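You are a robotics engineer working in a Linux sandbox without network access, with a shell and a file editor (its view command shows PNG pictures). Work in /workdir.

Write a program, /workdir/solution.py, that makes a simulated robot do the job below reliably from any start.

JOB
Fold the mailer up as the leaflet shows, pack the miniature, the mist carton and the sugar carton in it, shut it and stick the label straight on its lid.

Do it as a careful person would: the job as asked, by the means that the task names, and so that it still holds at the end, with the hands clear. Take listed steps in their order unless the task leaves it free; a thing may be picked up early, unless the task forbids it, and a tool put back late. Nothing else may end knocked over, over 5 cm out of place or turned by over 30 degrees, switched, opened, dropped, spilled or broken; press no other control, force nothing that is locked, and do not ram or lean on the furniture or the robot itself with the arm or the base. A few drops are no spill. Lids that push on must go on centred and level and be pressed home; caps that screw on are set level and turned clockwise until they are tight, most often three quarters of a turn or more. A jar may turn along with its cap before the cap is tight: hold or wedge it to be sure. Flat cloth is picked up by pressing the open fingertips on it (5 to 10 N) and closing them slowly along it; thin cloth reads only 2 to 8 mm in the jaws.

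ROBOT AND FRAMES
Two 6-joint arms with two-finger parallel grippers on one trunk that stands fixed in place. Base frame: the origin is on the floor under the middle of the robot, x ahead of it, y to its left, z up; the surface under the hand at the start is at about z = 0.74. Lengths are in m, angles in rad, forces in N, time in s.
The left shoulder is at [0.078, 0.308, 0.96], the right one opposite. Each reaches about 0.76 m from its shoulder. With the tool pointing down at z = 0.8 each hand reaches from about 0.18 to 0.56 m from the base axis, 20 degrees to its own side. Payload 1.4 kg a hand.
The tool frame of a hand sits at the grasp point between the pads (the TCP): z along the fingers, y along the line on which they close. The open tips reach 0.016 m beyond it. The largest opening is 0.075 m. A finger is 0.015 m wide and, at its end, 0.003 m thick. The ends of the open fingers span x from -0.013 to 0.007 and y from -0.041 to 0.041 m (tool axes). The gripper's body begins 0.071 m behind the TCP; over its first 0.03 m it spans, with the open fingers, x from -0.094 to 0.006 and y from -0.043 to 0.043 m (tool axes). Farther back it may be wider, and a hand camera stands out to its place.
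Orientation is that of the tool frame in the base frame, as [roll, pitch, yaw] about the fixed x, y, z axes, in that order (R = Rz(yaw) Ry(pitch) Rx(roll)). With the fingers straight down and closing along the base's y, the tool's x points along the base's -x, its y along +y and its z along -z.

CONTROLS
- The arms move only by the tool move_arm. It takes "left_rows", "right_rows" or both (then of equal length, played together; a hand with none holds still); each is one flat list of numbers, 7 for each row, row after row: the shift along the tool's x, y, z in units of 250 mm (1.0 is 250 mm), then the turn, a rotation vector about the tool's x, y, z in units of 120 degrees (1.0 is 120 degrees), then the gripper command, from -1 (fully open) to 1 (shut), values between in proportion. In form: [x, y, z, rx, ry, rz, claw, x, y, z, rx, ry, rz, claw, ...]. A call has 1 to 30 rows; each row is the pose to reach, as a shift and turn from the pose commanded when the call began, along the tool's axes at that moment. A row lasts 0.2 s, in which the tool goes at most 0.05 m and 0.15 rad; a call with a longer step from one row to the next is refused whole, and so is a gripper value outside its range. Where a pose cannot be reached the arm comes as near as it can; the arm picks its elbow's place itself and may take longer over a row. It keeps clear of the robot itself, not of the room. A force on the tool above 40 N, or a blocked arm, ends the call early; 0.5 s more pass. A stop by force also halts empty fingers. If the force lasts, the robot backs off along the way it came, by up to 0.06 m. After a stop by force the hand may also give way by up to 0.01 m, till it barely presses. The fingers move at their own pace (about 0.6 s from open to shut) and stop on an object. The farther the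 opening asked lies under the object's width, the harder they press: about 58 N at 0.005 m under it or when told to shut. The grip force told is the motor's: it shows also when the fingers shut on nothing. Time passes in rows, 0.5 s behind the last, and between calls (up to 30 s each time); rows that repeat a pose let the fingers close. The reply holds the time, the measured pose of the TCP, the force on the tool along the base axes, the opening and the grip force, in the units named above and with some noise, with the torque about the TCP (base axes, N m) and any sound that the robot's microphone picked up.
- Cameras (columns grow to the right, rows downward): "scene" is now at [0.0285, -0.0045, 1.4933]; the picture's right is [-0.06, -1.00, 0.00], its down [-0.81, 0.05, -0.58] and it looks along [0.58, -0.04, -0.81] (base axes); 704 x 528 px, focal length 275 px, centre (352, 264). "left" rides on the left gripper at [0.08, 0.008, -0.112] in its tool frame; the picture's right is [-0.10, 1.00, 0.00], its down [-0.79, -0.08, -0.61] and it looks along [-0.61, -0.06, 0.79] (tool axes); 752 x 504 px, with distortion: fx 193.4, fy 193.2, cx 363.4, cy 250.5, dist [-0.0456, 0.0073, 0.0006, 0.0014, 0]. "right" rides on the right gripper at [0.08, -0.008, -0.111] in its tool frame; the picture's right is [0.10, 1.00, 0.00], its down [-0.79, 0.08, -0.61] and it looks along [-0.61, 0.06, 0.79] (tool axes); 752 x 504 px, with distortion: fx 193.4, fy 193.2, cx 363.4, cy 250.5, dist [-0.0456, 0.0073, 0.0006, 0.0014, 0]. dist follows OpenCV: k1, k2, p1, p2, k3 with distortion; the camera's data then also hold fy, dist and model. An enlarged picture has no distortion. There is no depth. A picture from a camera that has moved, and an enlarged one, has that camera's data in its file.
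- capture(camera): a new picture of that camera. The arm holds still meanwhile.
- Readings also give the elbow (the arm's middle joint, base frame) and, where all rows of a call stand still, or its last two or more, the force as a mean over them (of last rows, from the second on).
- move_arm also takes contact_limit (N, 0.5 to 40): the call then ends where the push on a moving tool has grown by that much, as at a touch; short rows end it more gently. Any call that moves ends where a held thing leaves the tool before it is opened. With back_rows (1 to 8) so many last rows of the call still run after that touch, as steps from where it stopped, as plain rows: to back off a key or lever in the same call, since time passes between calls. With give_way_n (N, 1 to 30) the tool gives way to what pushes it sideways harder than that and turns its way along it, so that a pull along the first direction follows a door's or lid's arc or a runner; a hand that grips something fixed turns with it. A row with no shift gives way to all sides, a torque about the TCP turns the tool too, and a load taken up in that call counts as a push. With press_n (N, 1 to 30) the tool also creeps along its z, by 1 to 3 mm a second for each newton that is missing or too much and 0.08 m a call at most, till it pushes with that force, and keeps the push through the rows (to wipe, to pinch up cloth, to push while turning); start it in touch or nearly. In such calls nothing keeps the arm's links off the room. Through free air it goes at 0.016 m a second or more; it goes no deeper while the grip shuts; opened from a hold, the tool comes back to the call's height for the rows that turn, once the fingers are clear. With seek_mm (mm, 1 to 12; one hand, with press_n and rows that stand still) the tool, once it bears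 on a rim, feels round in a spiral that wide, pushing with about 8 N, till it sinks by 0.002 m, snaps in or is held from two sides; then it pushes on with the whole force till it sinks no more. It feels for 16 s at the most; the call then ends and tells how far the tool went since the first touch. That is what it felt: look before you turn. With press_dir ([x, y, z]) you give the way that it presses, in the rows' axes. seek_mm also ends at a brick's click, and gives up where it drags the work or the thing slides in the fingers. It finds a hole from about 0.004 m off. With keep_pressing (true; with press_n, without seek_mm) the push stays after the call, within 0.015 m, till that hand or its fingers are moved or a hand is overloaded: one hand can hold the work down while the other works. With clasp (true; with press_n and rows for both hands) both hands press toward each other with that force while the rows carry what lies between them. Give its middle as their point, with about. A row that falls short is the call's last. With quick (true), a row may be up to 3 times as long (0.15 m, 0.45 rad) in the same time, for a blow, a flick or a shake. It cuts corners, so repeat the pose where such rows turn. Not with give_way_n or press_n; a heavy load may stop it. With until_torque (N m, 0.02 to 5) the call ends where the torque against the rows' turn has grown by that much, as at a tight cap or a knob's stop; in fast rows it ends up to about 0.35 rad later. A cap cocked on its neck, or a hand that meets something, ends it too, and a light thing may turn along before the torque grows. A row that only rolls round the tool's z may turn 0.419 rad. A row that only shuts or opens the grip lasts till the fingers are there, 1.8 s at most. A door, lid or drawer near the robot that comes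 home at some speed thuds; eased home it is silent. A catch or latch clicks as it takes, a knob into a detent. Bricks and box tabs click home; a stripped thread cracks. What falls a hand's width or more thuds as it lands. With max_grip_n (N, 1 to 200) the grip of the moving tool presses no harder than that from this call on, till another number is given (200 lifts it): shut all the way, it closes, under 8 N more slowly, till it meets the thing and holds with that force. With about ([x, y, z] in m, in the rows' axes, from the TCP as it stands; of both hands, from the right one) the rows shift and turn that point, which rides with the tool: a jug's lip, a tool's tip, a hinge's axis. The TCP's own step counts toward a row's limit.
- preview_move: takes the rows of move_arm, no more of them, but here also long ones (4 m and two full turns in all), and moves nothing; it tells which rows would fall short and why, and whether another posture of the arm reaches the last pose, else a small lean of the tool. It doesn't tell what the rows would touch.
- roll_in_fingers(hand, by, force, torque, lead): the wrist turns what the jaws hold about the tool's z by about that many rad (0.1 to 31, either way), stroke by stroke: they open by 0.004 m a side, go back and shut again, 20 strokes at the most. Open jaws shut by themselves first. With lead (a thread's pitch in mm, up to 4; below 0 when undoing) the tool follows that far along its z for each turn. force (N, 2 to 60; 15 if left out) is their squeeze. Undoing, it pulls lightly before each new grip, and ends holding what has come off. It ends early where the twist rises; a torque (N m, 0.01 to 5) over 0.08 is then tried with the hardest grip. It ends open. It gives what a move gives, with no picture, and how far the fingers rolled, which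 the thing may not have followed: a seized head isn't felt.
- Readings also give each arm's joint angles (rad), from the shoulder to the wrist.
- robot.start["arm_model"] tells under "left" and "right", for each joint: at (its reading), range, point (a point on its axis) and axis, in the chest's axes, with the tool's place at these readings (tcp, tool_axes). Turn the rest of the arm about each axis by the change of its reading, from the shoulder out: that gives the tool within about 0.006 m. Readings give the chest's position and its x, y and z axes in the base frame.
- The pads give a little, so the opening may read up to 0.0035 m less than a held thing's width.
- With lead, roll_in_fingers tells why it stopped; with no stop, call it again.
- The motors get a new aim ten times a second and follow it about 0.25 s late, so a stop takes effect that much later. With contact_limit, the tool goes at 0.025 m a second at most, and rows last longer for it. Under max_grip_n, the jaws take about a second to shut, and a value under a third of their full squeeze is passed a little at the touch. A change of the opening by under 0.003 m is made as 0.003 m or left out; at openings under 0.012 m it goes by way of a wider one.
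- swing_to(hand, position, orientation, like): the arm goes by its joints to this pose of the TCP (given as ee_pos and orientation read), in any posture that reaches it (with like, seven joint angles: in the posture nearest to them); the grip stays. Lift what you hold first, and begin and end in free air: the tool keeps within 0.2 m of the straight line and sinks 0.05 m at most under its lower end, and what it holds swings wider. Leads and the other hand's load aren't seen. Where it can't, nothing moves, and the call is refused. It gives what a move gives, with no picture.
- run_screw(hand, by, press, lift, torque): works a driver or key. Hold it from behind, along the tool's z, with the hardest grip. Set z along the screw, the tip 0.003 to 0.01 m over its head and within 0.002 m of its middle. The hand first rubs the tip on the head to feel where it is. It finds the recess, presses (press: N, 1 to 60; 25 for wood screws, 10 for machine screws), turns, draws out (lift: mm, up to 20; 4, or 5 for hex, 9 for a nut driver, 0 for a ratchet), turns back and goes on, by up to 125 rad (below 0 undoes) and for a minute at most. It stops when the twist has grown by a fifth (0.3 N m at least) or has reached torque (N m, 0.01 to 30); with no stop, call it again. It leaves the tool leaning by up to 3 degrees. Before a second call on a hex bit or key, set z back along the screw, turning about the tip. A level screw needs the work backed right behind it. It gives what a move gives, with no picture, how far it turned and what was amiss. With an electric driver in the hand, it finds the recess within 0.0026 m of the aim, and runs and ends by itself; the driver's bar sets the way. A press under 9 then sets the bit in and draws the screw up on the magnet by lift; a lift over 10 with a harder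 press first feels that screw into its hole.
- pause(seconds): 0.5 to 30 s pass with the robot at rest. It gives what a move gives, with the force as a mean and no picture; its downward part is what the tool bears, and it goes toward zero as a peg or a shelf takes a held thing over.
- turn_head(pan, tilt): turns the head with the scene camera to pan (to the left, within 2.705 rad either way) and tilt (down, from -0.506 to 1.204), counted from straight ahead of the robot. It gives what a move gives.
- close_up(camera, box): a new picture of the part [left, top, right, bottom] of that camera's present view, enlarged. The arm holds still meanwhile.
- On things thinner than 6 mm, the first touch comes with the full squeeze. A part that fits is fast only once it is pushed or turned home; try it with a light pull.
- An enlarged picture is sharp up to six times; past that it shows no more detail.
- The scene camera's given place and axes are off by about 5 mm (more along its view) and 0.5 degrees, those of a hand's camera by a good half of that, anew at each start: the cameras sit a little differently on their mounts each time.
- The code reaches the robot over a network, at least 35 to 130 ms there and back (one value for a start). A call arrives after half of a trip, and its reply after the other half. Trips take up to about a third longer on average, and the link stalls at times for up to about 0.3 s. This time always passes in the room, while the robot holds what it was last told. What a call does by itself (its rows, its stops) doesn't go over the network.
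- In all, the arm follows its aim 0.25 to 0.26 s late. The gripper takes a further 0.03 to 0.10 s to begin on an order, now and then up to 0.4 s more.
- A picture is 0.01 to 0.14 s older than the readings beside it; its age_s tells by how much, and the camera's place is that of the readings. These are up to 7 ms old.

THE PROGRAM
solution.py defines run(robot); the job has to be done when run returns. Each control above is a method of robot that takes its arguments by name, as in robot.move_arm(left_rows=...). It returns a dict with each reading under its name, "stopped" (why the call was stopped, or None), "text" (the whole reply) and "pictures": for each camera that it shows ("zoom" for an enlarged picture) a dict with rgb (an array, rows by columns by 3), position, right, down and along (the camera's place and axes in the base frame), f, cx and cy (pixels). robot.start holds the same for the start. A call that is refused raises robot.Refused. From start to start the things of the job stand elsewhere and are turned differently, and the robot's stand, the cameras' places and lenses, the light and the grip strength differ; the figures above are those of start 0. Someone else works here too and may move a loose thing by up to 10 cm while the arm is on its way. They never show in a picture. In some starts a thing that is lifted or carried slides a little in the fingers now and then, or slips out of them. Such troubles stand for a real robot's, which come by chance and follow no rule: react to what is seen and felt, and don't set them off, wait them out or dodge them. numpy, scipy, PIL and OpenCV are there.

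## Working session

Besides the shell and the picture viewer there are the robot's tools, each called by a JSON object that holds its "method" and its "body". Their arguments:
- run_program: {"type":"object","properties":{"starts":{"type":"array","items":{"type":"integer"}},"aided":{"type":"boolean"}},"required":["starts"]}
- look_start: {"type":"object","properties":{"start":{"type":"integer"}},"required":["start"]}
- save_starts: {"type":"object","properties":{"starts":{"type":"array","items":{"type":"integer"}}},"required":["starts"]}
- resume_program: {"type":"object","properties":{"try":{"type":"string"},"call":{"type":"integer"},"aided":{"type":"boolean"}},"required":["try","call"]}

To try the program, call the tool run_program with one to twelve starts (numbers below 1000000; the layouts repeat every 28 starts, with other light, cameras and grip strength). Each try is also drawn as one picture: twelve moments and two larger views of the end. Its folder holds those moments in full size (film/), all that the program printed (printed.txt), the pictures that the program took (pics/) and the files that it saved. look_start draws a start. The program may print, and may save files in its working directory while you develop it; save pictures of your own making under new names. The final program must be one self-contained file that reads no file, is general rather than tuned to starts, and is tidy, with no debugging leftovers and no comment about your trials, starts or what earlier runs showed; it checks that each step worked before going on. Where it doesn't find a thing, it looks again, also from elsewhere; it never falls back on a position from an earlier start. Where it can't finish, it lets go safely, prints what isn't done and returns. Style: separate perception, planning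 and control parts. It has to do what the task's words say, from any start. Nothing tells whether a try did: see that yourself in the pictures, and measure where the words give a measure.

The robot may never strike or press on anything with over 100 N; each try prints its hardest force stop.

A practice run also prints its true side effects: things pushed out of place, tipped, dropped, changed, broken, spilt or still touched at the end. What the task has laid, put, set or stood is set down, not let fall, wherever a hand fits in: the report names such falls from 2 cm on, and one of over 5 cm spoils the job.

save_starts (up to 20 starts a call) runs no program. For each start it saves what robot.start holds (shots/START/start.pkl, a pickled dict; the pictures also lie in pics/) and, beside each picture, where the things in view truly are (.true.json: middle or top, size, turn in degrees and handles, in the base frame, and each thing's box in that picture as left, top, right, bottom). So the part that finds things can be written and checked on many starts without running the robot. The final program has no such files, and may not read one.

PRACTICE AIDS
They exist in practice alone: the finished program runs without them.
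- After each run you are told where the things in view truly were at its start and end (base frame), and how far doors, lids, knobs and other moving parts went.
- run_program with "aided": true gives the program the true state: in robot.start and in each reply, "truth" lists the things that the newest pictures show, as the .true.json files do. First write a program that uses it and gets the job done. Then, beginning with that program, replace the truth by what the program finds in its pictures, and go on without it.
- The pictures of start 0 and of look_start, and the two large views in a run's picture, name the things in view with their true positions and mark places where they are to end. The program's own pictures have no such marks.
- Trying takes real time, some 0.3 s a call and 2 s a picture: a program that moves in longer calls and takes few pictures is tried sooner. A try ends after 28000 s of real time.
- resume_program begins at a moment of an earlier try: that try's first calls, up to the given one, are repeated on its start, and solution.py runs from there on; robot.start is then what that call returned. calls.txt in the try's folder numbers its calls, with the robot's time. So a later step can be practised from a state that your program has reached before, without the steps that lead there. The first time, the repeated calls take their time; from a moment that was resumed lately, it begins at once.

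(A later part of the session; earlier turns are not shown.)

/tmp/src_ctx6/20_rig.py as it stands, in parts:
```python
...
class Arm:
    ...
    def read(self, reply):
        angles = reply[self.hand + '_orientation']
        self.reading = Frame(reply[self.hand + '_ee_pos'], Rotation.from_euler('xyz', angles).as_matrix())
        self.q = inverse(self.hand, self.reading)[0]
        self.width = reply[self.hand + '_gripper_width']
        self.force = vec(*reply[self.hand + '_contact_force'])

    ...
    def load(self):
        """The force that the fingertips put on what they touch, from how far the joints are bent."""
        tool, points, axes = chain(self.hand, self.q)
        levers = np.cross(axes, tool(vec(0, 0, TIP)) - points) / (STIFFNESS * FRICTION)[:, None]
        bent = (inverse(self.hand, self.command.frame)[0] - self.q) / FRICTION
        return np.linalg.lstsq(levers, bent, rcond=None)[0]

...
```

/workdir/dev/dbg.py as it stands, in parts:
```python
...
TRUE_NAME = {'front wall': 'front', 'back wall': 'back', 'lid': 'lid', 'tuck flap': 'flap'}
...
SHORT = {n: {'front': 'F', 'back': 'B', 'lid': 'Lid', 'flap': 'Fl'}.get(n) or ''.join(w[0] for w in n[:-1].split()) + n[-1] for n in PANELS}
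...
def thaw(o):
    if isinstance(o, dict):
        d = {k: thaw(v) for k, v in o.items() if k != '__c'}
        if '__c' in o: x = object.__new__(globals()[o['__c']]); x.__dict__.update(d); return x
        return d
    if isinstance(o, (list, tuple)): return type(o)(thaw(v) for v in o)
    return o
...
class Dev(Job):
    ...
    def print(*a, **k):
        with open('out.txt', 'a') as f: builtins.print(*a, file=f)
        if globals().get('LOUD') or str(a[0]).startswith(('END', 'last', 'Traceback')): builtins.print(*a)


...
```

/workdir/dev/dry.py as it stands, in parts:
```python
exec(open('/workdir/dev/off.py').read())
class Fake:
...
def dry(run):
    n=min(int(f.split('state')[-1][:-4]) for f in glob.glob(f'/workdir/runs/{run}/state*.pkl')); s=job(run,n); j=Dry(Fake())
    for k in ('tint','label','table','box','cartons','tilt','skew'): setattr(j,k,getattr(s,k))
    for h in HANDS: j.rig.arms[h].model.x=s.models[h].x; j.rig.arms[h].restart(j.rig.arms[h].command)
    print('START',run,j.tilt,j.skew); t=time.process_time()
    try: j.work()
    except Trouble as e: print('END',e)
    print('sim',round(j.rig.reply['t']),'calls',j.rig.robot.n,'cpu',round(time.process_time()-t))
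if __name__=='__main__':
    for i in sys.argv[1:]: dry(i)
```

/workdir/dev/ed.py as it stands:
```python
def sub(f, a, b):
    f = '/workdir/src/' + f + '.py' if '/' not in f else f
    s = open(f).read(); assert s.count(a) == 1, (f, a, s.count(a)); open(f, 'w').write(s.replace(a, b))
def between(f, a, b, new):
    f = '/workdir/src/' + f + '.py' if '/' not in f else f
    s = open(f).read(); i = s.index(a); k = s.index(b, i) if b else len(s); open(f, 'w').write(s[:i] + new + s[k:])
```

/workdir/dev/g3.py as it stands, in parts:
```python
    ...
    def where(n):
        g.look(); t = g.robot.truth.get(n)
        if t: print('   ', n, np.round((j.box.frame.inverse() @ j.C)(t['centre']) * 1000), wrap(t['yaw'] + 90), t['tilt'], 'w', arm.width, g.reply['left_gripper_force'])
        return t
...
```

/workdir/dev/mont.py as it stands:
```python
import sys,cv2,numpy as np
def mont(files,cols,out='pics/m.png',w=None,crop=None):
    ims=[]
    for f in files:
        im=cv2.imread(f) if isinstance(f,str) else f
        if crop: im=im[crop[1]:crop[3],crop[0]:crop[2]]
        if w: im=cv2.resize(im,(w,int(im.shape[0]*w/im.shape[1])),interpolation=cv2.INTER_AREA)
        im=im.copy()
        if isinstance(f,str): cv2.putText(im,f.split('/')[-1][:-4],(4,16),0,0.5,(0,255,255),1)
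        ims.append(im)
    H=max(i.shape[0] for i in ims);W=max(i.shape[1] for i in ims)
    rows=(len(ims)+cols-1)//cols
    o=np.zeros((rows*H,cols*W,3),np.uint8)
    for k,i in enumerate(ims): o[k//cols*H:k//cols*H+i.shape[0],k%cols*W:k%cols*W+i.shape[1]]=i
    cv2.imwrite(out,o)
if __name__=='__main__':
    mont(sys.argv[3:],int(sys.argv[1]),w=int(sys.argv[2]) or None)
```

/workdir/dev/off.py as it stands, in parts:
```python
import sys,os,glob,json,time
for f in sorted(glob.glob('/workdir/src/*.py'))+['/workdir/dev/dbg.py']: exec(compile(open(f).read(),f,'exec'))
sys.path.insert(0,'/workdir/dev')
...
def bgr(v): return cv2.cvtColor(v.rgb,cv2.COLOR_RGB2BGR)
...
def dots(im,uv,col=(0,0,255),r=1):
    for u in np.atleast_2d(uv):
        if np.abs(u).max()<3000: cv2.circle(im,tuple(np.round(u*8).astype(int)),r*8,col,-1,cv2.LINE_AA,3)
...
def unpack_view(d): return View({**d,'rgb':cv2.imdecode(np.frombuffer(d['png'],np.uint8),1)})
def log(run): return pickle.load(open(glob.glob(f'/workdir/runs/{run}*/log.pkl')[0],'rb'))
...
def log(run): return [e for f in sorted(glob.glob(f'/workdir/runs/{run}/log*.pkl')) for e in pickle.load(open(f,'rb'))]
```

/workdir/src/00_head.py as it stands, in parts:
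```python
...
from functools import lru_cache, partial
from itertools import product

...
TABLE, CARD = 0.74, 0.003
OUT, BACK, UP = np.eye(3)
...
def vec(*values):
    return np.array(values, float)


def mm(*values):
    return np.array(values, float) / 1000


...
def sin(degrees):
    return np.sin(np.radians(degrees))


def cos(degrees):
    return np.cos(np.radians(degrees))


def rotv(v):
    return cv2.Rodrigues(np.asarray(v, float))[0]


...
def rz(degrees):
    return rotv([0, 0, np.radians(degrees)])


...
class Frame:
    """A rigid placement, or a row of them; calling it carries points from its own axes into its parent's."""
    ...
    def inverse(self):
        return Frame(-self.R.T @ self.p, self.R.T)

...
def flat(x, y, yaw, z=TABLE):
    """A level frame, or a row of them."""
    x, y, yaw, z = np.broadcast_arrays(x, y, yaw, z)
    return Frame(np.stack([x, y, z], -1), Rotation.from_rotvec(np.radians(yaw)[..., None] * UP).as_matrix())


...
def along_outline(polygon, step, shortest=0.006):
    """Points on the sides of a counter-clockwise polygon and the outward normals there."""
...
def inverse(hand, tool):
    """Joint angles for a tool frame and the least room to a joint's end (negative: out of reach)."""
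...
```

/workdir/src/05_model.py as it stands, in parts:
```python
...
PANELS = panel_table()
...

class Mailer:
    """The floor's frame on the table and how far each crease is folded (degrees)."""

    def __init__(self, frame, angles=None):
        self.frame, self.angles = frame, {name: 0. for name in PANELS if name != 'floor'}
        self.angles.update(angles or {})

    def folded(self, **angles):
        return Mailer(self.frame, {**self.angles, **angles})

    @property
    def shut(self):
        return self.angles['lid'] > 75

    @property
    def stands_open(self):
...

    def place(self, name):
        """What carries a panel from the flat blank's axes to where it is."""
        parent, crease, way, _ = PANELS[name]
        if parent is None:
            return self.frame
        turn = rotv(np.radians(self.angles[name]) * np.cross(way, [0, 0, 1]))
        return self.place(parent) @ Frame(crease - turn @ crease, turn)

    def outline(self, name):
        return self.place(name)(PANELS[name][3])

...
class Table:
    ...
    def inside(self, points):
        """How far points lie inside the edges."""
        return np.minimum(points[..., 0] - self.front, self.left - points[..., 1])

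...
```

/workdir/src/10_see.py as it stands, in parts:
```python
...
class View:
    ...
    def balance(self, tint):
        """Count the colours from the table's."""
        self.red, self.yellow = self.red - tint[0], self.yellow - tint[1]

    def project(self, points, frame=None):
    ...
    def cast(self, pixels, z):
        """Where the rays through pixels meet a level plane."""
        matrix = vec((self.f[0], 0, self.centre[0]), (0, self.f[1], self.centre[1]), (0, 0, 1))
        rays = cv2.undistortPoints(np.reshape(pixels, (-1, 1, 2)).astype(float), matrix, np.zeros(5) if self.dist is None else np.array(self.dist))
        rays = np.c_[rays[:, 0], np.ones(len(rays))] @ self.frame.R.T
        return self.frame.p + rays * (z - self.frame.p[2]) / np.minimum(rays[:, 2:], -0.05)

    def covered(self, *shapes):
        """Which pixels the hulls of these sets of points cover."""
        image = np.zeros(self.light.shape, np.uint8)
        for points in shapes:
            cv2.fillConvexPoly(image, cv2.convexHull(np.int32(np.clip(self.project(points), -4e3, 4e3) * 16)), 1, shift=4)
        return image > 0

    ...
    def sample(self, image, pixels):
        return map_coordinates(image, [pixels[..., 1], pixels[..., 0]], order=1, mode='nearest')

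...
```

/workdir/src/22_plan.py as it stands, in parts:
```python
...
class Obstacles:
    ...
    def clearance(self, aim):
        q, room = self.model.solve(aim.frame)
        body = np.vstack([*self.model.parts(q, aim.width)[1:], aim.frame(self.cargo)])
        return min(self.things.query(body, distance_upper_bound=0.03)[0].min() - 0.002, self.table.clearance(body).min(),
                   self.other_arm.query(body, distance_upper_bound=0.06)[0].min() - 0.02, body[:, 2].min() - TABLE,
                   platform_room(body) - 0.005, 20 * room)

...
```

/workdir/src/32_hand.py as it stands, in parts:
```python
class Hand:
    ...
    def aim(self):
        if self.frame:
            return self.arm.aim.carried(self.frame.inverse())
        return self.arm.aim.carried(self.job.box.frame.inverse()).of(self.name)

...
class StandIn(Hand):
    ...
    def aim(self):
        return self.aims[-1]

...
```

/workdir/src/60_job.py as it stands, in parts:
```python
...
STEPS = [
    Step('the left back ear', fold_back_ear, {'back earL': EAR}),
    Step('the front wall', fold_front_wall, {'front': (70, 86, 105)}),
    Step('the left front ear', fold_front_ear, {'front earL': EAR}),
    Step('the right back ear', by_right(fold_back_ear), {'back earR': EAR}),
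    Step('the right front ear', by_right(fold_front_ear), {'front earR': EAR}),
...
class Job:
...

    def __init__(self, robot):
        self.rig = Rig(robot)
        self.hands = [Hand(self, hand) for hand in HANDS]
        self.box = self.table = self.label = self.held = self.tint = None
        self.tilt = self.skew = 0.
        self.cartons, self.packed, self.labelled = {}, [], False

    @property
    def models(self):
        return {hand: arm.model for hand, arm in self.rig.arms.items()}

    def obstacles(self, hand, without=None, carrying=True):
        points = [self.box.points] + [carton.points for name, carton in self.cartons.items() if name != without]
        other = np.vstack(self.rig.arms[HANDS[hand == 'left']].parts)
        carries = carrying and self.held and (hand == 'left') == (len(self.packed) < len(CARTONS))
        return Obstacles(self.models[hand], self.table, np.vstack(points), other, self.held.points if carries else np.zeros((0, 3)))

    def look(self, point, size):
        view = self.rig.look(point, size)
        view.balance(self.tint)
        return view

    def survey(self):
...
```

View /workdir/pics/m.png

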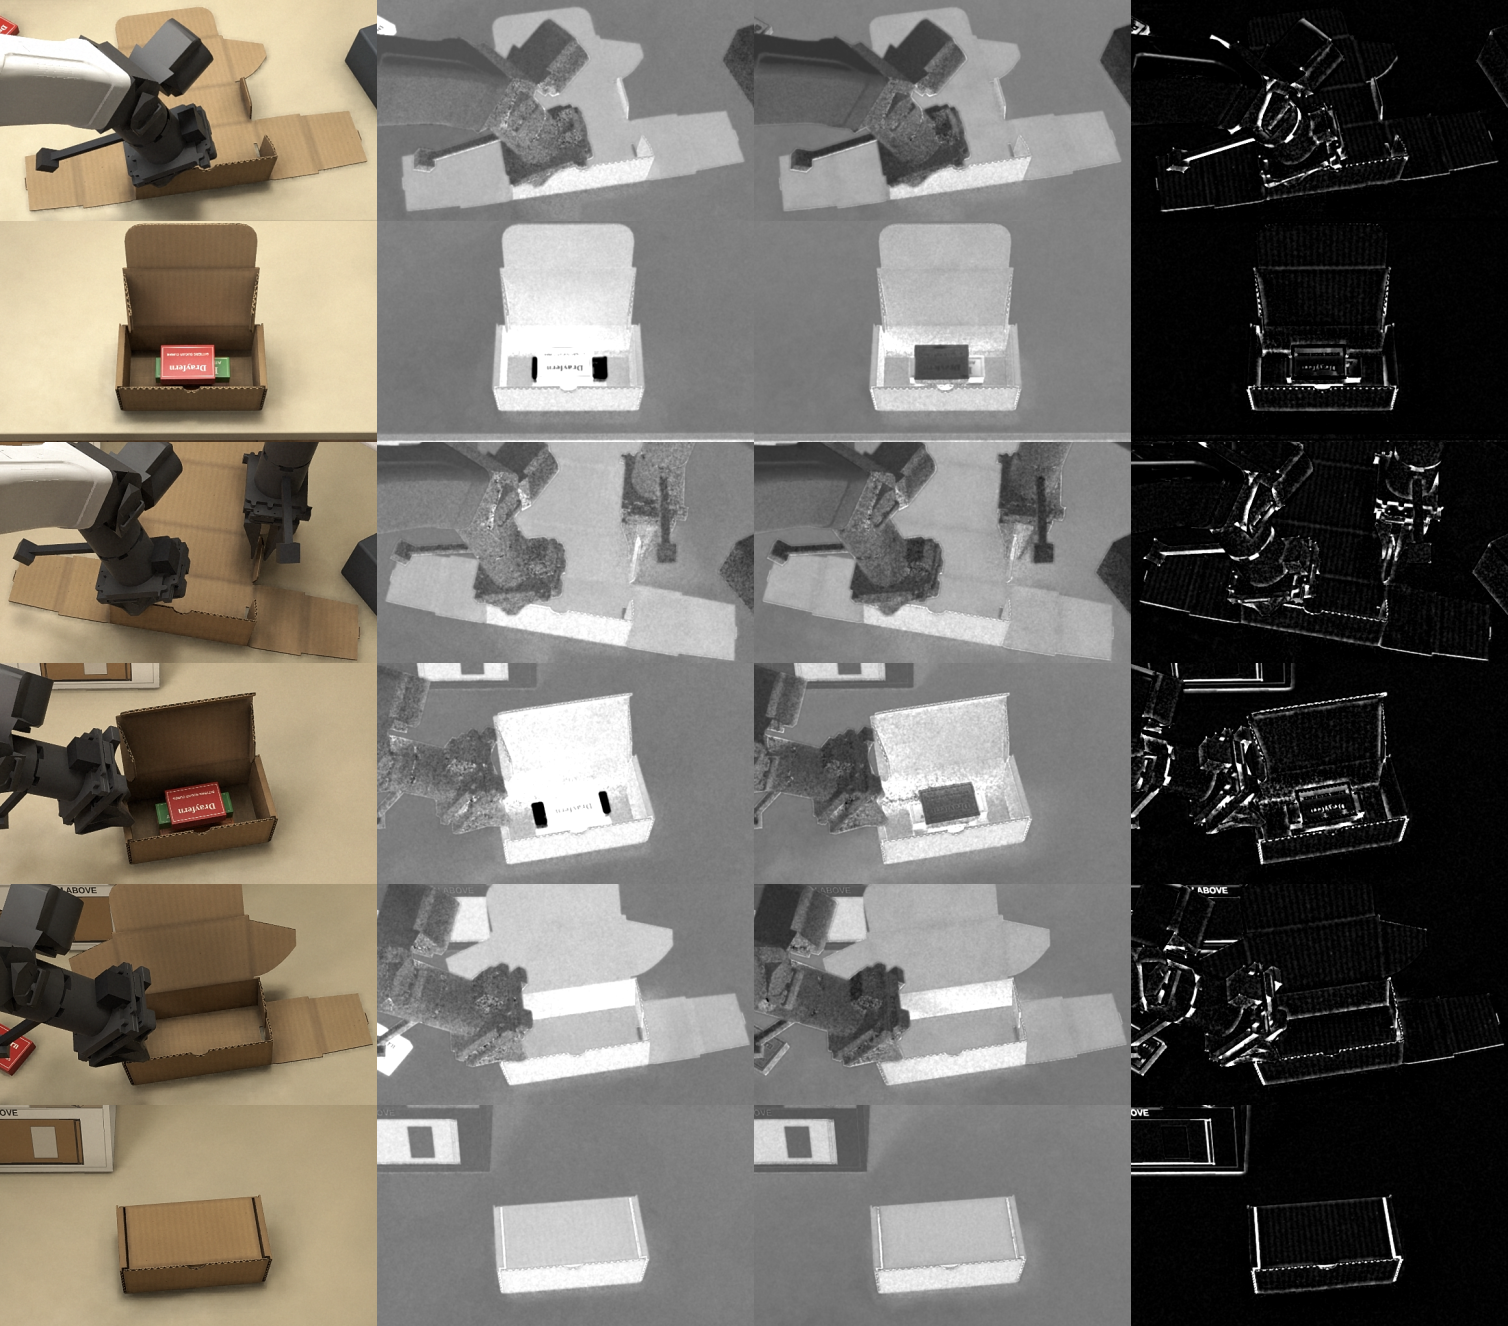

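```bash
cd /workdir && cat > /tmp/e5.py <<'EOF'
exec(open('/workdir/dev/ed.py').read())
between('05_model', "class Mailer:", "    def folded", '''class Mailer:
    """The floor's frame on the table and how far each crease is folded (degrees)."""

    def __init__(self, frame, angles=None):
        self.frame, self.angles = frame, {**dict.fromkeys(list(PANELS)[1:], 0.), **(angles or {})}
        self.places = {'floor': frame}

''')
between('05_model', "    def place(self, name):", "    def outline(", '''    def place(self, name):
        """What carries a panel from the flat blank's axes to where it is."""
        if name not in self.places:
            parent, crease, way, _ = PANELS[name]
            turn = rotv(np.radians(self.angles[name]) * vec(way[1], -way[0], 0))
            self.places[name] = self.place(parent) @ Frame(crease - turn @ crease, turn)
        return self.places[name]

''')
sub('/workdir/dev/dbg.py', "x.__dict__.update(d); return x", "x.__dict__.update(d); return Mailer(x.frame, x.angles) if o['__c'] == 'Mailer' else x")
EOF
python3 /tmp/e5.py; cat > src/14_mailer.py <<'EOF'


def cut_edges(name):
    """Points on a panel's edges that are no creases, and the outward normals there."""
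    points, normals = along_outline(PANELS[name][3][:, :2], 0.003)
    points[:, 2] = CARD / 2
    normals *= np.sign(np.sum((points - points.mean(0)) * normals))
    cut = np.ones(len(points), bool)
    for other, (parent, crease, way, _) in list(PANELS.items())[1:]:
        if name in (other, parent):
            cut &= np.abs((points - crease) @ way) > 0.001
    return points[cut], normals[cut]


CUT_EDGES = {name: cut_edges(name) for name in PANELS}
SLABS = {name: np.vstack([panel[3] + side * CARD / 2 * UP for side in (-1, 1)]) for name, panel in PANELS.items()}
BORDERS = {name: ConvexHull(panel[3][:, :2]).equations for name, panel in PANELS.items()}


def unhidden(box, points, eye):
    """Which points no panel hides from the eye."""
    free = np.ones(len(points), bool)
    for name, border in BORDERS.items():
        back = Frame(-CARD / 2 * UP) @ box.place(name).inverse()
        near, far = back(points), back(eye)
        through = near + (far - near) * (near[:, 2] / (near[:, 2] - far[2] + 1e-12))[:, None]
        free &= (near[:, 2] * np.sign(far[2]) > -0.001) | ((through[:, :2] @ border[:, :2].T + border[:, 2]).max(1) > 0)
    return free


class Evidence:
    """What a picture tells of the mailer: its colour against the table's, and the dark lines of its cut edges."""

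    def __init__(self, view, table, arms):
        def grown(mask, size):
            return cv2.dilate(np.float32(mask), np.ones((size, size)))

        brown = view.red + view.yellow
        card = np.clip((brown - np.clip(0.55 * grown(brown, 7), 0.11, 0.19)) / 0.05, -1, 1)
        foreign = (brown < -0.07) | (brown > 0.7) | (np.abs(view.red - view.yellow) > 0.15) | ((view.light < 55) & (brown < 0.18))
        foreign = cv2.morphologyEx(np.uint8(foreign), cv2.MORPH_OPEN, np.ones((5, 5)))
        clear = grown(foreign, 7) + grown(view.covered(*arms), 9) == 0
        ground = view.cast(np.dstack(np.meshgrid(*(np.arange(2, n, 4) for n in view.size))), TABLE)
        top = (np.minimum(table.inside(ground) - 0.004, table.clearance(ground) + 0.01) > 0).reshape(-1, len(range(2, card.shape[1], 4)))
        top = cv2.resize(np.uint8(top), card.shape[::-1], interpolation=cv2.INTER_NEAREST)
        dark = cv2.morphologyEx(np.log(view.light), cv2.MORPH_BLACKHAT, cv2.getStructuringElement(cv2.MORPH_ELLIPSE, (9, 9)))
        self.view, self.card = view, np.float32(np.minimum(card, top) * clear)
        self.lines = cv2.GaussianBlur(np.clip(dark / 0.25 - 0.2, 0, 1) * clear * (card > 0), (0, 0), 1.2)

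    def cover(self, box):
        return self.view.covered(*(box.place(name)(slab) for name, slab in SLABS.items()))

    def edges(self, box):
        return np.vstack([box.place(name)(points) for name, (points, _) in CUT_EDGES.items()])

    def shown(self, box):
        """How well the camera sees each point of the cut edges."""
        points = self.edges(box)
        normals = np.vstack([normals @ box.place(name).R.T for name, (_, normals) in CUT_EDGES.items()])
        rays = self.view.frame.p - points
        return np.maximum(np.sum(rays * normals, 1) / np.linalg.norm(rays, axis=1), 0) * unhidden(box, points, self.view.frame.p)

    def score(self, box, shown=None):
        lines = self.view.sample(self.lines, self.view.project(self.edges(box)))
        return self.card[self.cover(box)].sum() + 30 * lines @ (self.shown(box) if shown is None else shown)

    def mismatch(self, box):
        """The share of the evidence that speaks against the mailer being like this."""
        sign = np.where(self.cover(box), -1, 1)
        return np.sum(sign * self.card > 0.5) / max(np.sum(self.card > 0.5), 1)


def fit_mailer(evidence, box, creases, coarsest=32):
    """Shift and turn the mailer and fold these creases, by ever smaller steps, till it agrees best with the picture."""
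    def varied(x):
        return Mailer(box.frame @ Frame(mm(*x[:2], 0), rz(x[2])), {**box.angles, **{c: box.angles[c] + a for c, a in zip(creases, x[3:])}})

    def score(x):
        return evidence.score(varied(x), shown) - 2 * np.abs(x[3:]).sum()

    x = np.zeros(3 + len(creases))
    for size in coarsest / 2. ** np.arange(np.log2(coarsest) + 2):
        moves = list(np.diag([size, size, size / 3] + [size] * len(creases))[:3 if size > 8 else None])
        shown = evidence.shown(varied(x)) * (size < 8)
        best, idle = score(x), 0
        for move in cycle(moves + [-move for move in moves]):
            trial = score(x + move)
            x, best, idle = (x + move, trial, 0) if trial > best else (x, best, idle + 1)
            if idle == 2 * len(moves):
                break
    return varied(x)
EOF
sed -i 's/from itertools import product/from itertools import cycle, product/' src/00_head.py
cat > dev/pt.py <<'EOF'
# perception test: pt.py run [all] [shift]
exec(open('/workdir/dev/off.py').read())
def table_of(run): return thaw(pickle.load(open(glob.glob(f'/workdir/runs/{run}/state*.pkl')[0],'rb'))['job']['table'])
def evidence(e,table):
    v=unpack_view(e['view']); v.balance(e['tint']); return Evidence(v,table,[p for a in thaw(e['arms']).values() for p in a.parts])
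def loose(box):
    A=box.angles
    if box.shut: return ['lid']
    if A['innerL']>60: return ['lid']+[n for n in ('flap','wingL','wingR') if A[n]>20]
    return [n for n in A if abs(A[n])>20]+['lid']*(A['back']>60 and abs(A['lid'])<=20)
def draw(E,boxes):
    im=bgr(E.view)
    for b,c in zip(boxes,((0,0,255),(0,255,0))): dots(im,E.view.project(E.edges(b)[E.shown(b)>0.05]),c)
    cv2.drawContours(im,cv2.findContours(np.uint8(E.cover(boxes[0])),0,1)[0],-1,(255,0,0),1)
    return im
if __name__=='__main__':
  for run in [a for a in sys.argv[1:] if '_' in a]:
    T=table_of(run); errs=[]; t0=time.time(); rng=np.random.default_rng(0)
    for e in log(run):
        if e['tag']!='observe' or e['true'] is None: continue
        E=evidence(e,T); true,prior=thaw(e['true']),thaw(e['prior'])
        if 'shift' in sys.argv: a=rng.uniform(0,360); prior=Mailer(prior.frame@Frame(mm(100*cos(a),100*sin(a),0),rz(rng.uniform(-25,25))),prior.angles)
        cr=loose(prior); b=fit_mailer(E,prior,cr); d=true.frame.inverse()@b.frame; da={n:round(b.angles[n]-true.angles[n]) for n in cr}
        errs.append([*(d.p[:2]*1000),d.yaw,E.mismatch(b)])
        if 'all' in sys.argv or np.abs(errs[-1][:3]).max()>2.2 or max(map(abs,da.values()),default=0)>6:
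            print(e['n'],e['step'],np.round(errs[-1],2),'tilt',e['tilt'],{SHORT[n]:a for n,a in da.items() if abs(a)>2})
    print(run,len(errs),'mean',np.median(errs,0).round(2),'sd',(1.48*np.median(np.abs(errs-np.median(errs,0)),0)).round(2),'s each',round((time.time()-t0)/len(errs),2))
EOF
python3 dev/pt.py 074_start9 all
```

```text
65 -1 [0.   0.5  0.17 0.02] tilt 0 {}
98 0 [-0.5   1.    0.    0.02] tilt 0 {}
101 0 [-0.5   1.    0.    0.01] tilt 0 {}
118 0 [0.51 1.17 0.26 0.02] tilt 0 {}
121 0 [1.5  1.   0.33 0.02] tilt 0 {}
197 0 [1.   1.   0.33 0.02] tilt 0 {'beL': 4}
200 1 [1.5  1.   0.33 0.02] tilt 0 {'beL': 3}
299 1 [0.07 1.04 0.33 0.02] tilt 0 {'F': 36, 'beL': 5}
302 2 [0.5  2.   0.33 0.02] tilt 0 {'beL': 4}
325 2 [0.34 1.53 0.17 0.02] tilt 0 {'beL': 5}
328 3 [0.   1.5  0.17 0.02] tilt 0 {}
331 3 [1.   1.5  0.17 0.01] tilt 0 {}
348 3 [ 0.69  0.84 -0.41  0.02] tilt 0 {}
351 3 [ 0.5   1.   -0.33  0.02] tilt 0 {}
427 3 [ 1.    1.   -0.33  0.02] tilt 0 {'beL': -3}
430 4 [ 0.    0.5  -0.33  0.02] tilt 0 {'beR': 4}
453 4 [ 0.75  1.51 -0.    0.02] tilt 0 {'beL': -3, 'beR': 3}
456 5 [ 0.    2.   -0.    0.02] tilt 0 {}
461 5 [-0.19  0.98 -0.17  0.02] tilt 0 {}
495 5 [-0.22  1.97  0.5   0.02] tilt 0 {'B': -8, 'beR': 9, 'Lid': 12}
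504 5 [ 0.35  0.87 -0.    0.02] tilt 0 {'F': 6}
516 5 [ 1.08  1.22 -0.    0.01] tilt 2 {'F': 41}
555 5 [1.65 1.   0.33 0.02] tilt 0 {'Lid': 11}
558 6 [1.5  1.   0.33 0.01] tilt 0 {'Lid': 3}
563 6 [1.5  1.5  0.17 0.01] tilt 0 {'Lid': 3}
573 6 [ 1.11  1.25 -0.24  0.02] tilt 0 {'Lid': 3}
576 6 [ 0.    1.   -0.17  0.01] tilt 0 {'Lid': 3}
592 6 [-0.47  1.74 -0.    0.02] tilt 1 {}
633 6 [ 0.23  1.4  -0.    0.01] tilt 0 {'Lid': 4}
636 7 [ 2.    1.   -0.5   0.01] tilt 0 {'Lid': 3}
641 7 [ 1.85  1.97 -0.33  0.01] tilt 0 {'Lid': 4}
651 7 [ 0.96  1.37 -0.74  0.02] tilt 0 {'Lid': 3}
691 7 [ 1.    2.   -0.33  0.02] tilt 0 {'Lid': 3}
731 8 [ 0.5   2.   -0.33  0.02] tilt 0 {'Lid': 4}
771 9 [ 1.    2.   -0.33  0.02] tilt 0 {'Lid': 4}
774 10 [ 2.    1.5  -0.67  0.01] tilt 0 {'Lid': 3}
779 10 [ 2.    2.5  -0.5   0.01] tilt 0 {'Lid': 3}
792 10 [2.46 2.54 0.33 0.01] tilt 0 {'Lid': -3, 'wL': 4}
803 10 [1.02 2.   0.67 0.02] tilt 0 {'Lid': 3}
806 11 [0.   1.5  0.67 0.01] tilt 0 {}
811 11 [-1.    1.98  0.    0.02] tilt 0 {}
824 11 [-0.96  1.03 -0.33  0.02] tilt 0 {'Lid': -6, 'wL': 3}
835 11 [ 0.5   2.   -0.17  0.03] tilt 0 {}
838 12 [2.   2.   0.   0.02] tilt 0 {}
843 12 [1.96 2.03 0.5  0.02] tilt 0 {'Lid': 3, 'wL': 4}
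853 12 [0.61 1.64 0.43 0.03] tilt 0 {'Lid': 3, 'wL': -4}
856 12 [-1.    1.5   0.    0.02] tilt 0 {}
861 12 [-1.    1.   -0.17  0.01] tilt 0 {}
874 12 [-0.5   1.5  -0.17  0.02] tilt 0 {'Lid': 5}
887 12 [0.   1.5  0.17 0.03] tilt 0 {'Lid': 4, 'Fl': -5}
890 13 [ 0.    1.5  -0.33  0.03] tilt 0 {'Lid': -4, 'Fl': 9, 'wL': -4}
899 13 [-0.5   1.5   0.    0.02] tilt 0 {'Lid': -4, 'Fl': 8, 'wL': 5}
1000 13 [ 9.91 54.69  0.67  0.34] tilt 0 {'Lid': 72}
074_start9 53 mean [0.5  1.5  0.   0.02] sd [0.77 0.74 0.49 0.  ] s each 0.21
```

```bash
cd /workdir && cat > /tmp/t.py <<'EOF'
__name__='x'
exec(open('/workdir/dev/pt.py').read())
run='074_start9'; T=table_of(run); L={e['n']:e for e in log(run)}; ims=[]
for n,c in ((299,(170,230)),(633,(300,100)),(633,(300,250)),(887,(280,110)),(887,(280,230)),(453,(300,220))):
    e=L[n]; E=evidence(e,T); b=thaw(e['true']); print({k:round(v) for k,v in b.angles.items() if abs(v)>.6})
    im=cv2.resize(bgr(E.view)[c[1]:c[1]+180,c[0]:c[0]+240],None,fx=3,fy=3,interpolation=cv2.INTER_CUBIC); im=np.uint8(255*(im/255.)**.7)
    P=lambda p:(E.view.project(p)-c+.5)*3-.5
    dots(im,P(E.edges(b)[E.shown(b)>0.05]),(0,0,255))
    for nme,s in SLABS.items(): cv2.polylines(im,[cv2.convexHull(np.int32(P(b.place(nme)(s))*8))],True,(255,128,0),1,cv2.LINE_AA,3)
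    ims.append(im)
cv2.imwrite('/workdir/pics/m.png',np.vstack([np.hstack(ims[i:i+2]) for i in range(0,6,2)]))
e=L[633]; m=e['T']['mailer']; print(m)
for e in (L[633],L[824],L[899]):
  m=e['T']['mailer']; F=flat(*m['centre'][:2],m['yaw']); b=Mailer(Frame(),thaw(e['true']).angles)
  for k,t in e['T'].items():
    if 'now' in t: n=TRUE_NAME[k]; print(k,t['now'],(b.place(n).inverse()(F.inverse()(t['centre']))*1000).round(1),t.get('size'))
EOF
python3 /tmp/t.py
```

```text
{'front': 87, 'front earL': -9, 'back earL': 94, 'topL': 1, 'front earR': -13, 'back earR': 1, 'wingR': 1}
{'front': 90, 'back': 89, 'lid': -27, 'flap': -1, 'front earL': 89, 'back earL': 89, 'outerL': 90, 'topL': 82, 'innerL': 97, 'wingL': -1, 'front earR': 89, 'back earR': 89, 'outerR': 90, 'topR': 82, 'innerR': 97, 'wingR': 1}
{'front': 90, 'back': 89, 'lid': -27, 'flap': -1, 'front earL': 89, 'back earL': 89, 'outerL': 90, 'topL': 82, 'innerL': 97, 'wingL': -1, 'front earR': 89, 'back earR': 89, 'outerR': 90, 'topR': 82, 'innerR': 97, 'wingR': 1}
{'front': 90, 'back': 90, 'lid': -21, 'flap': 55, 'front earL': 89, 'back earL': 89, 'outerL': 90, 'topL': 83, 'innerL': 97, 'wingL': 101, 'front earR': 89, 'back earR': 89, 'outerR': 90, 'topR': 82, 'innerR': 97, 'wingR': 100}
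{'front': 90, 'back': 90, 'lid': -21, 'flap': 55, 'front earL': 89, 'back earL': 89, 'outerL': 90, 'topL': 83, 'innerL': 97, 'wingL': 101, 'front earR': 89, 'back earR': 89, 'outerR': 90, 'topR': 82, 'innerR': 97, 'wingR': 100}
{'front': 88, 'front earL': 91, 'back earL': 94, 'wingL': 1, 'front earR': 91, 'back earR': 98, 'wingR': 1}
{'name': 'mailer', 'centre': [0.402, 0.079, 0.741], 'size': [0.186, 0.093, 0.003], 'yaw': -80.0, 'tilt': 0, 'foot_top_z': [0.74, 0.743]}
left lid wing -1.4 [-106.7  157.4    1.4] None
left wall top 82.5 [-163.9    0.7    1.6] None
left front ear 89.4 [-110.8  -78.     0.9] None
left outer wall 89.6 [-126.8    0.2    1.7] None
left inner wall 96.8 [-199.9   -0.     1.5] None
left back ear 89.4 [-109.8   78.7    1. ] None
left front ear 89.4 [-111.2  -78.2    1.7] None
left inner wall 96.7 [-199.8    1.     1.2] None
left wall top 82.6 [-164.2    1.     1.6] None
left outer wall 89.6 [-126.8    1.     1. ] None
front wall 90.5 [ -0.  -80.    1.7] None
left back ear 89.4 [-110.    78.3    1.7] None
right lid wing 100.4 [100.1 160.9   2.7] None
left lid wing 100.8 [-99.3 161.    3.8] None
back wall 90.9 [ 0.  80.   1.5] None
right wall top 82.0 [164.2   0.    1.7] None
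left wall top 95.0 [-164.     0.     1.8] None
left outer wall 89.8 [-126.8    0.     1.9] None
left inner wall 84.4 [-200.3    0.     1.3] None
left front ear 89.4 [-110.2  -78.2    1.7] None
left back ear 89.4 [-110.8   78.8    1.7] None
left lid wing 100.7 [-107.6  157.     2.2] None
front wall 90.5 [ -0.  -80.    0.7] None
back wall 89.5 [ 0.  80.   2.3] None
lid -20.9 [  0.  157.9   1.8] None
tuck flap 55.4 [  0.  234.    2.5] None
```

View /workdir/pics/m.png

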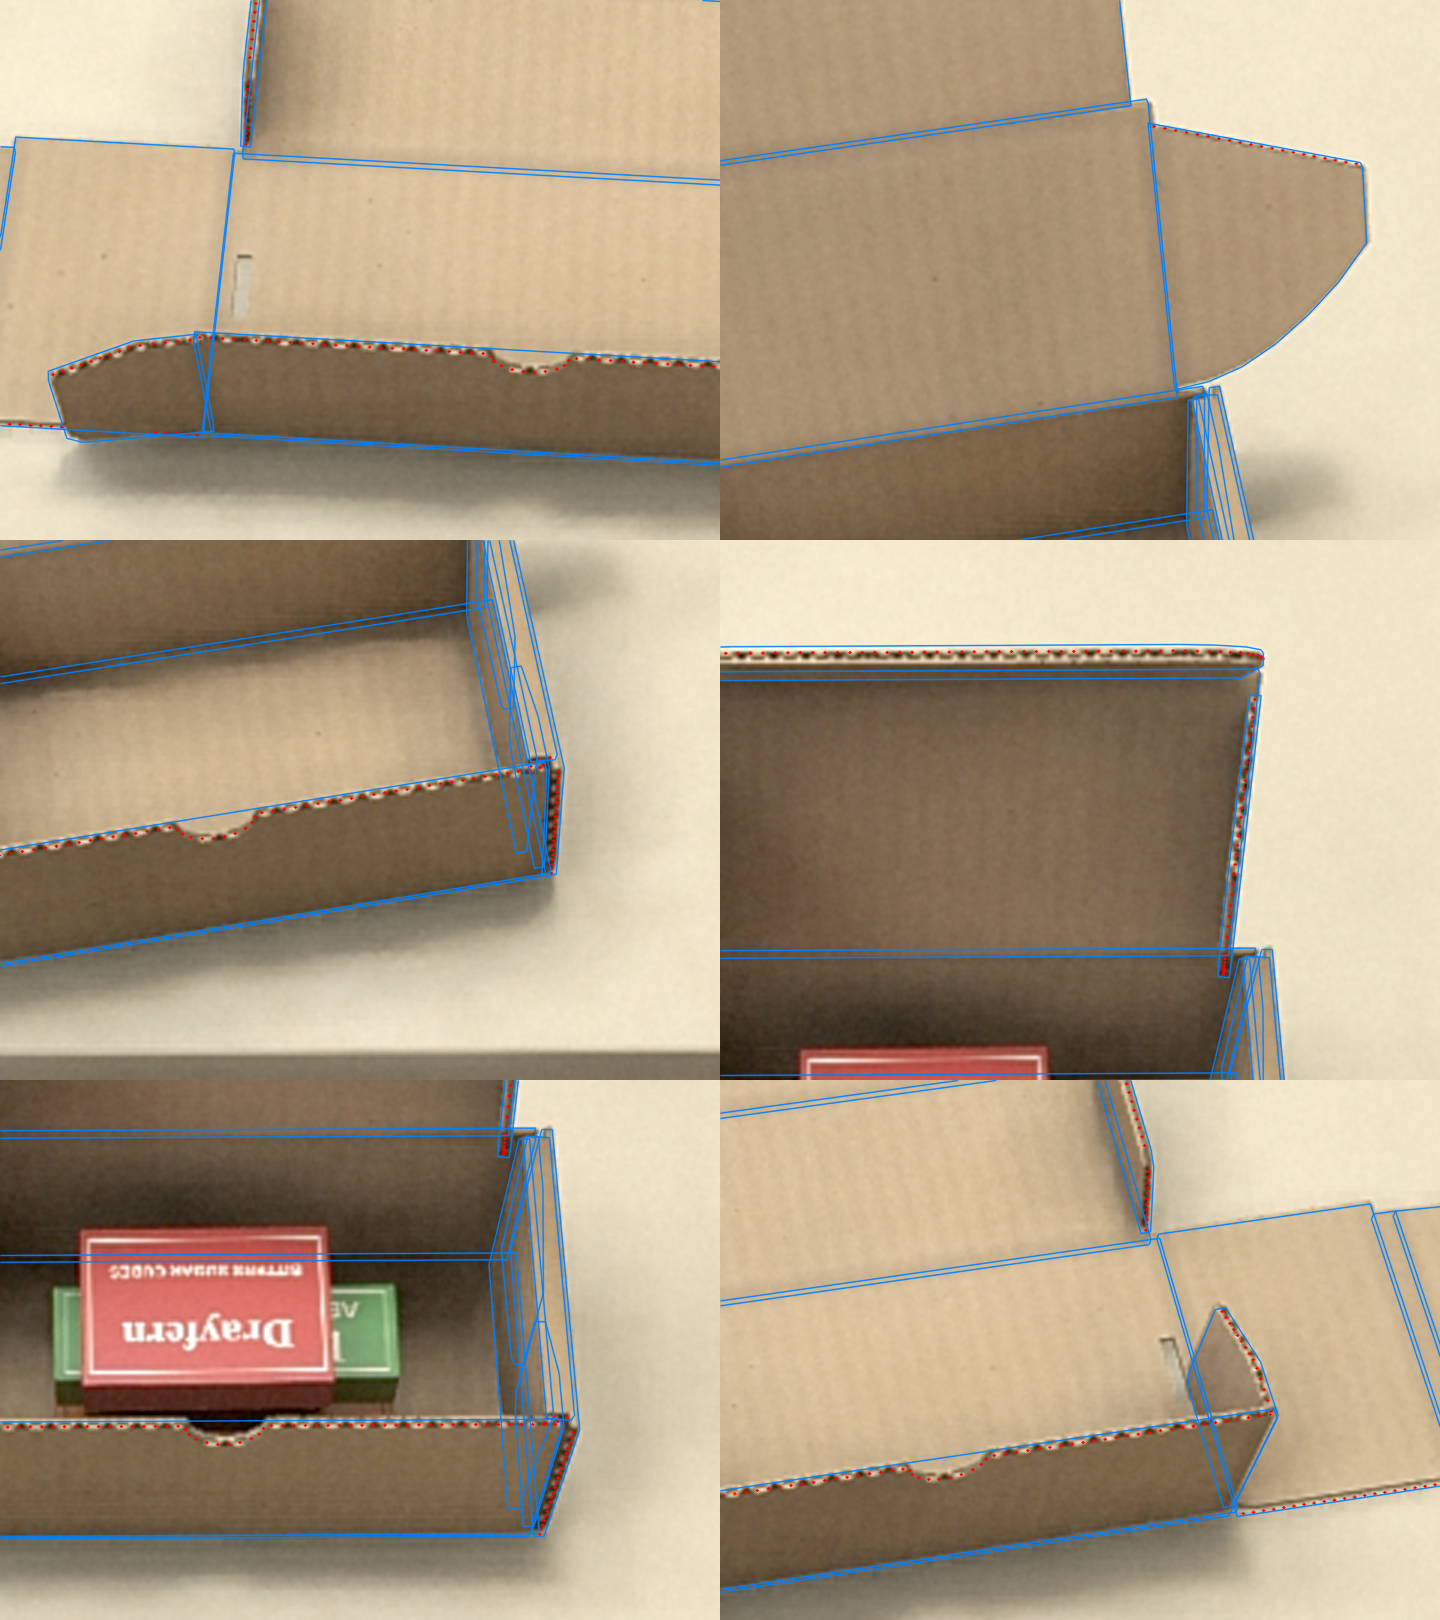

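```bash
cd /workdir && cat > /tmp/e6.py <<'EOF'
exec(open('/workdir/dev/ed.py').read())
sub('14_mailer', """        dark = cv2.morphologyEx(np.log(view.light), cv2.MORPH_BLACKHAT, cv2.getStructuringElement(cv2.MORPH_ELLIPSE, (9, 9)))
""", """        disc = cv2.getStructuringElement(cv2.MORPH_ELLIPSE, (7, 7))
        rough = np.log(cv2.morphologyEx(view.light, cv2.MORPH_CLOSE, disc) / cv2.morphologyEx(view.light, cv2.MORPH_OPEN, disc))
""")
sub('14_mailer', "np.clip(dark / 0.25 - 0.2, 0, 1) * clear * (card > 0)", "np.clip(rough / 0.25 - 0.25, 0, 1.2) * clear * grown(card > 0, 3)")
sub('14_mailer', "and the dark lines of its cut edges", "and the rough lines of its cut edges")
between('14_mailer', "def fit_mailer(", None, '''def fit_mailer(evidence, box, creases, coarsest):
    """Shift and turn the mailer and fold these creases, by ever smaller steps, till it agrees best with the picture."""
    def varied(x):
        return Mailer(box.frame @ Frame(mm(*x[:2], 0), rz(x[2])), {**box.angles, **{c: box.angles[c] + a for c, a in zip(creases, x[3:])}})

    def score(x):
        return evidence.score(varied(x), shown) - 3 * np.abs(x[3:]).sum()

    x = np.zeros(3 + len(creases))
    for size in coarsest / 2. ** np.arange(np.log2(coarsest) + 2):
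        moves = list(np.diag([size, size, size / 3] + [size] * len(creases))[:3 if size > 4 else None])
        shown = evidence.shown(varied(x))
        best, idle = score(x), 0
        for move in cycle(moves + [-move for move in moves]):
            trial = score(x + move)
            x, best, idle = (x + move, trial, 0) if trial > best else (x, best, idle + 1)
            if idle == 2 * len(moves):
                break
    return varied(x)


def see_mailer(evidence, guesses, doubts):
    """The mailer as the picture shows it, starting from these guesses. doubts: creases, and between which angles they may be."""
    fits = []
    for box in guesses:
        box = fit_mailer(evidence, box, box.loose, 32)
        for _ in range(min(len(doubts), 2)):
            for crease, (least, most) in doubts.items():
                box = max((box.folded(**{crease: angle}) for angle in [box.angles[crease], *range(least, most, 3)]), key=evidence.score)
            box = fit_mailer(evidence, box, list({*box.loose, *doubts}), 8)
        fits.append(box)
    return max(fits, key=evidence.score)
''')
sub('05_model', """    def place(self, name):""", '''    @property
    def loose(self):
        """The creases that nothing holds at a known angle."""
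        if self.angles['innerL'] > 60:
            return [] if self.shut else ['lid'] + [name for name in ('flap', 'wingL', 'wingR') if self.angles[name] > 20]
        return [name for name, angle in self.angles.items() if max(angle, self.angles.get(PANELS[name][0], 0)) > 20]

    def place(self, name):''')
between('/workdir/dev/pt.py', "def loose(", "def draw", "")
sub('/workdir/dev/pt.py', "cr=loose(prior); b=fit_mailer(E,prior,cr);", """parkd=all(np.linalg.norm(a.aim.tips-true.frame.p)>.4 for a in thaw(e['arms']).values()) and e['step'] not in (-1,5,6)
        doubts={n:(-45,130) for n in STEPS[e['step']].folds} if parkd else {}
        if e['step']==13 and parkd: doubts={'lid':(-45,92),'flap':(20,116)}
        b=see_mailer(E,[prior],doubts); cr={*b.loose,*doubts};""")
EOF
python3 /tmp/e6.py; (python3 dev/pt.py 074_start9 074_start0 074_start3 > /tmp/a.txt &  python3 dev/pt.py 074_start7 074_start11 074_start12 074_start17 > /tmp/b.txt; wait); cat /tmp/a.txt /tmp/b.txt
```

```text
299 1 [0.55 1.56 0.33 0.02] tilt 0 {'beL': 3, 'feR': 13}
495 5 [-0.22  1.97  0.67  0.02] tilt 0 {'beR': 9}
555 5 [0.65 1.48 0.17 0.02] tilt 0 {'Lid': 11}
779 10 [ 2.    2.5  -0.5   0.01] tilt 0 {'Lid': 3}
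792 10 [2.46 2.04 0.17 0.01] tilt 0 {'Lid': -3}
1000 13 [ 5.94 54.66 -0.33  0.33] tilt 0 {'Lid': 26, 'Fl': -5, 'wL': -9, 'wR': -5}
074_start9 53 mean [0.5  1.03 0.   0.02] sd [0.78 0.67 0.39 0.  ] s each 0.24
655 5 [ 2.25 -0.64  0.83  0.02] tilt 0 {'Lid': 10}
872 10 [2.5  0.   0.17 0.01] tilt 0 {}
877 10 [ 2.5   0.   -0.17  0.01] tilt 0 {'Lid': 3}
890 10 [ 3.03 -0.89  0.33  0.01] tilt 0 {'Lid': -3}
956 12 [0.   4.   0.67 0.07] tilt 0 {'Lid': 7, 'wL': 3}
975 13 [-0.5   0.    0.83  0.02] tilt 0 {'Lid': 4, 'Fl': -4, 'wL': 7}
1076 13 [2.3  0.07 0.33 0.02] tilt 0 {'wL': -9}
074_start0 59 mean [1.   0.07 0.33 0.02] sd [1.44 0.64 0.49 0.  ] s each 0.24
534 5 [-0.87  1.11  0.    0.02] tilt 1 {'beR': 7}
594 5 [ 1.11  1.42 -0.67  0.02] tilt 0 {'Lid': 11}
631 6 [-1.    2.5  -0.33  0.02] tilt 0 {}
672 6 [-0.04  2.5   0.    0.01] tilt 0 {'Lid': 3}
808 10 [-0.11  2.64 -0.12  0.02] tilt 0 {'Lid': 3, 'wL': -3}
915 12 [-1.    4.   -0.    0.04] tilt 0 {'Lid': 6, 'Fl': -5, 'wL': 4}
1001 13 [-0.16  1.51 -0.17  0.04] tilt 0 {'Lid': -23, 'Fl': 4, 'wL': -14, 'wR': -12}
074_start3 55 mean [-0.    1.5  -0.29  0.02] sd [0.74 0.74 0.42 0.01] s each 0.25
581 5 [-0.83  0.96  0.17  0.01] tilt 0 {'beR': 7}
645 5 [-0.77  0.2  -0.17  0.02] tilt 0 {'Lid': 12}
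1088 13 [ 0.24 -0.11  0.    0.02] tilt 0 {'Fl': -22, 'Lid': -13, 'wR': -18}
074_start7 59 mean [-0.5   0.    0.17  0.02] sd [0.74 0.66 0.25 0.  ] s each 0.24
119 0 [-1.28  0.8   0.16  0.01] tilt 0 {'beL': 7}
626 5 [-1.33  0.47  0.17  0.02] tilt 0 {'beR': 7}
686 5 [ 0.12  0.89 -0.5   0.02] tilt 0 {'Lid': 11}
981 12 [-1.    1.   -0.33  0.04] tilt 0 {'Fl': 5, 'wL': 8}
1083 13 [-0.69  0.07  0.17  0.04] tilt 0 {'Lid': -18, 'wL': -14, 'wR': -17}
074_start11 67 mean [ 0.    0.5  -0.15  0.02] sd [0.74 0.74 0.46 0.01] s each 0.23
567 5 [-0.75  2.11  0.33  0.01] tilt 1 {'beR': 7}
576 5 [ 0.    2.5  -0.    0.02] tilt 0 {'Lid': 3}
588 5 [-0.81  1.62  0.83  0.02] tilt 0 {'F': 13}
627 5 [ 0.64  1.84 -0.    0.02] tilt 0 {'Lid': 8}
635 6 [-0.63  2.48  0.67  0.02] tilt 0 {}
937 12 [ 0.   -5.    0.83  0.08] tilt 0 {'Fl': 3, 'Lid': -4}
1018 13 [-0.29  0.13 -0.    0.05] tilt 0 {'Fl': -68, 'Lid': -46, 'wL': -12, 'wR': -11}
074_start12 55 mean [-0.02  1.13  0.33  0.02] sd [0.77 0.55 0.49 0.01] s each 0.23
074_start17 3 mean [0.   0.   0.   0.02] sd [0. 0. 0. 0.] s each 0.27
```

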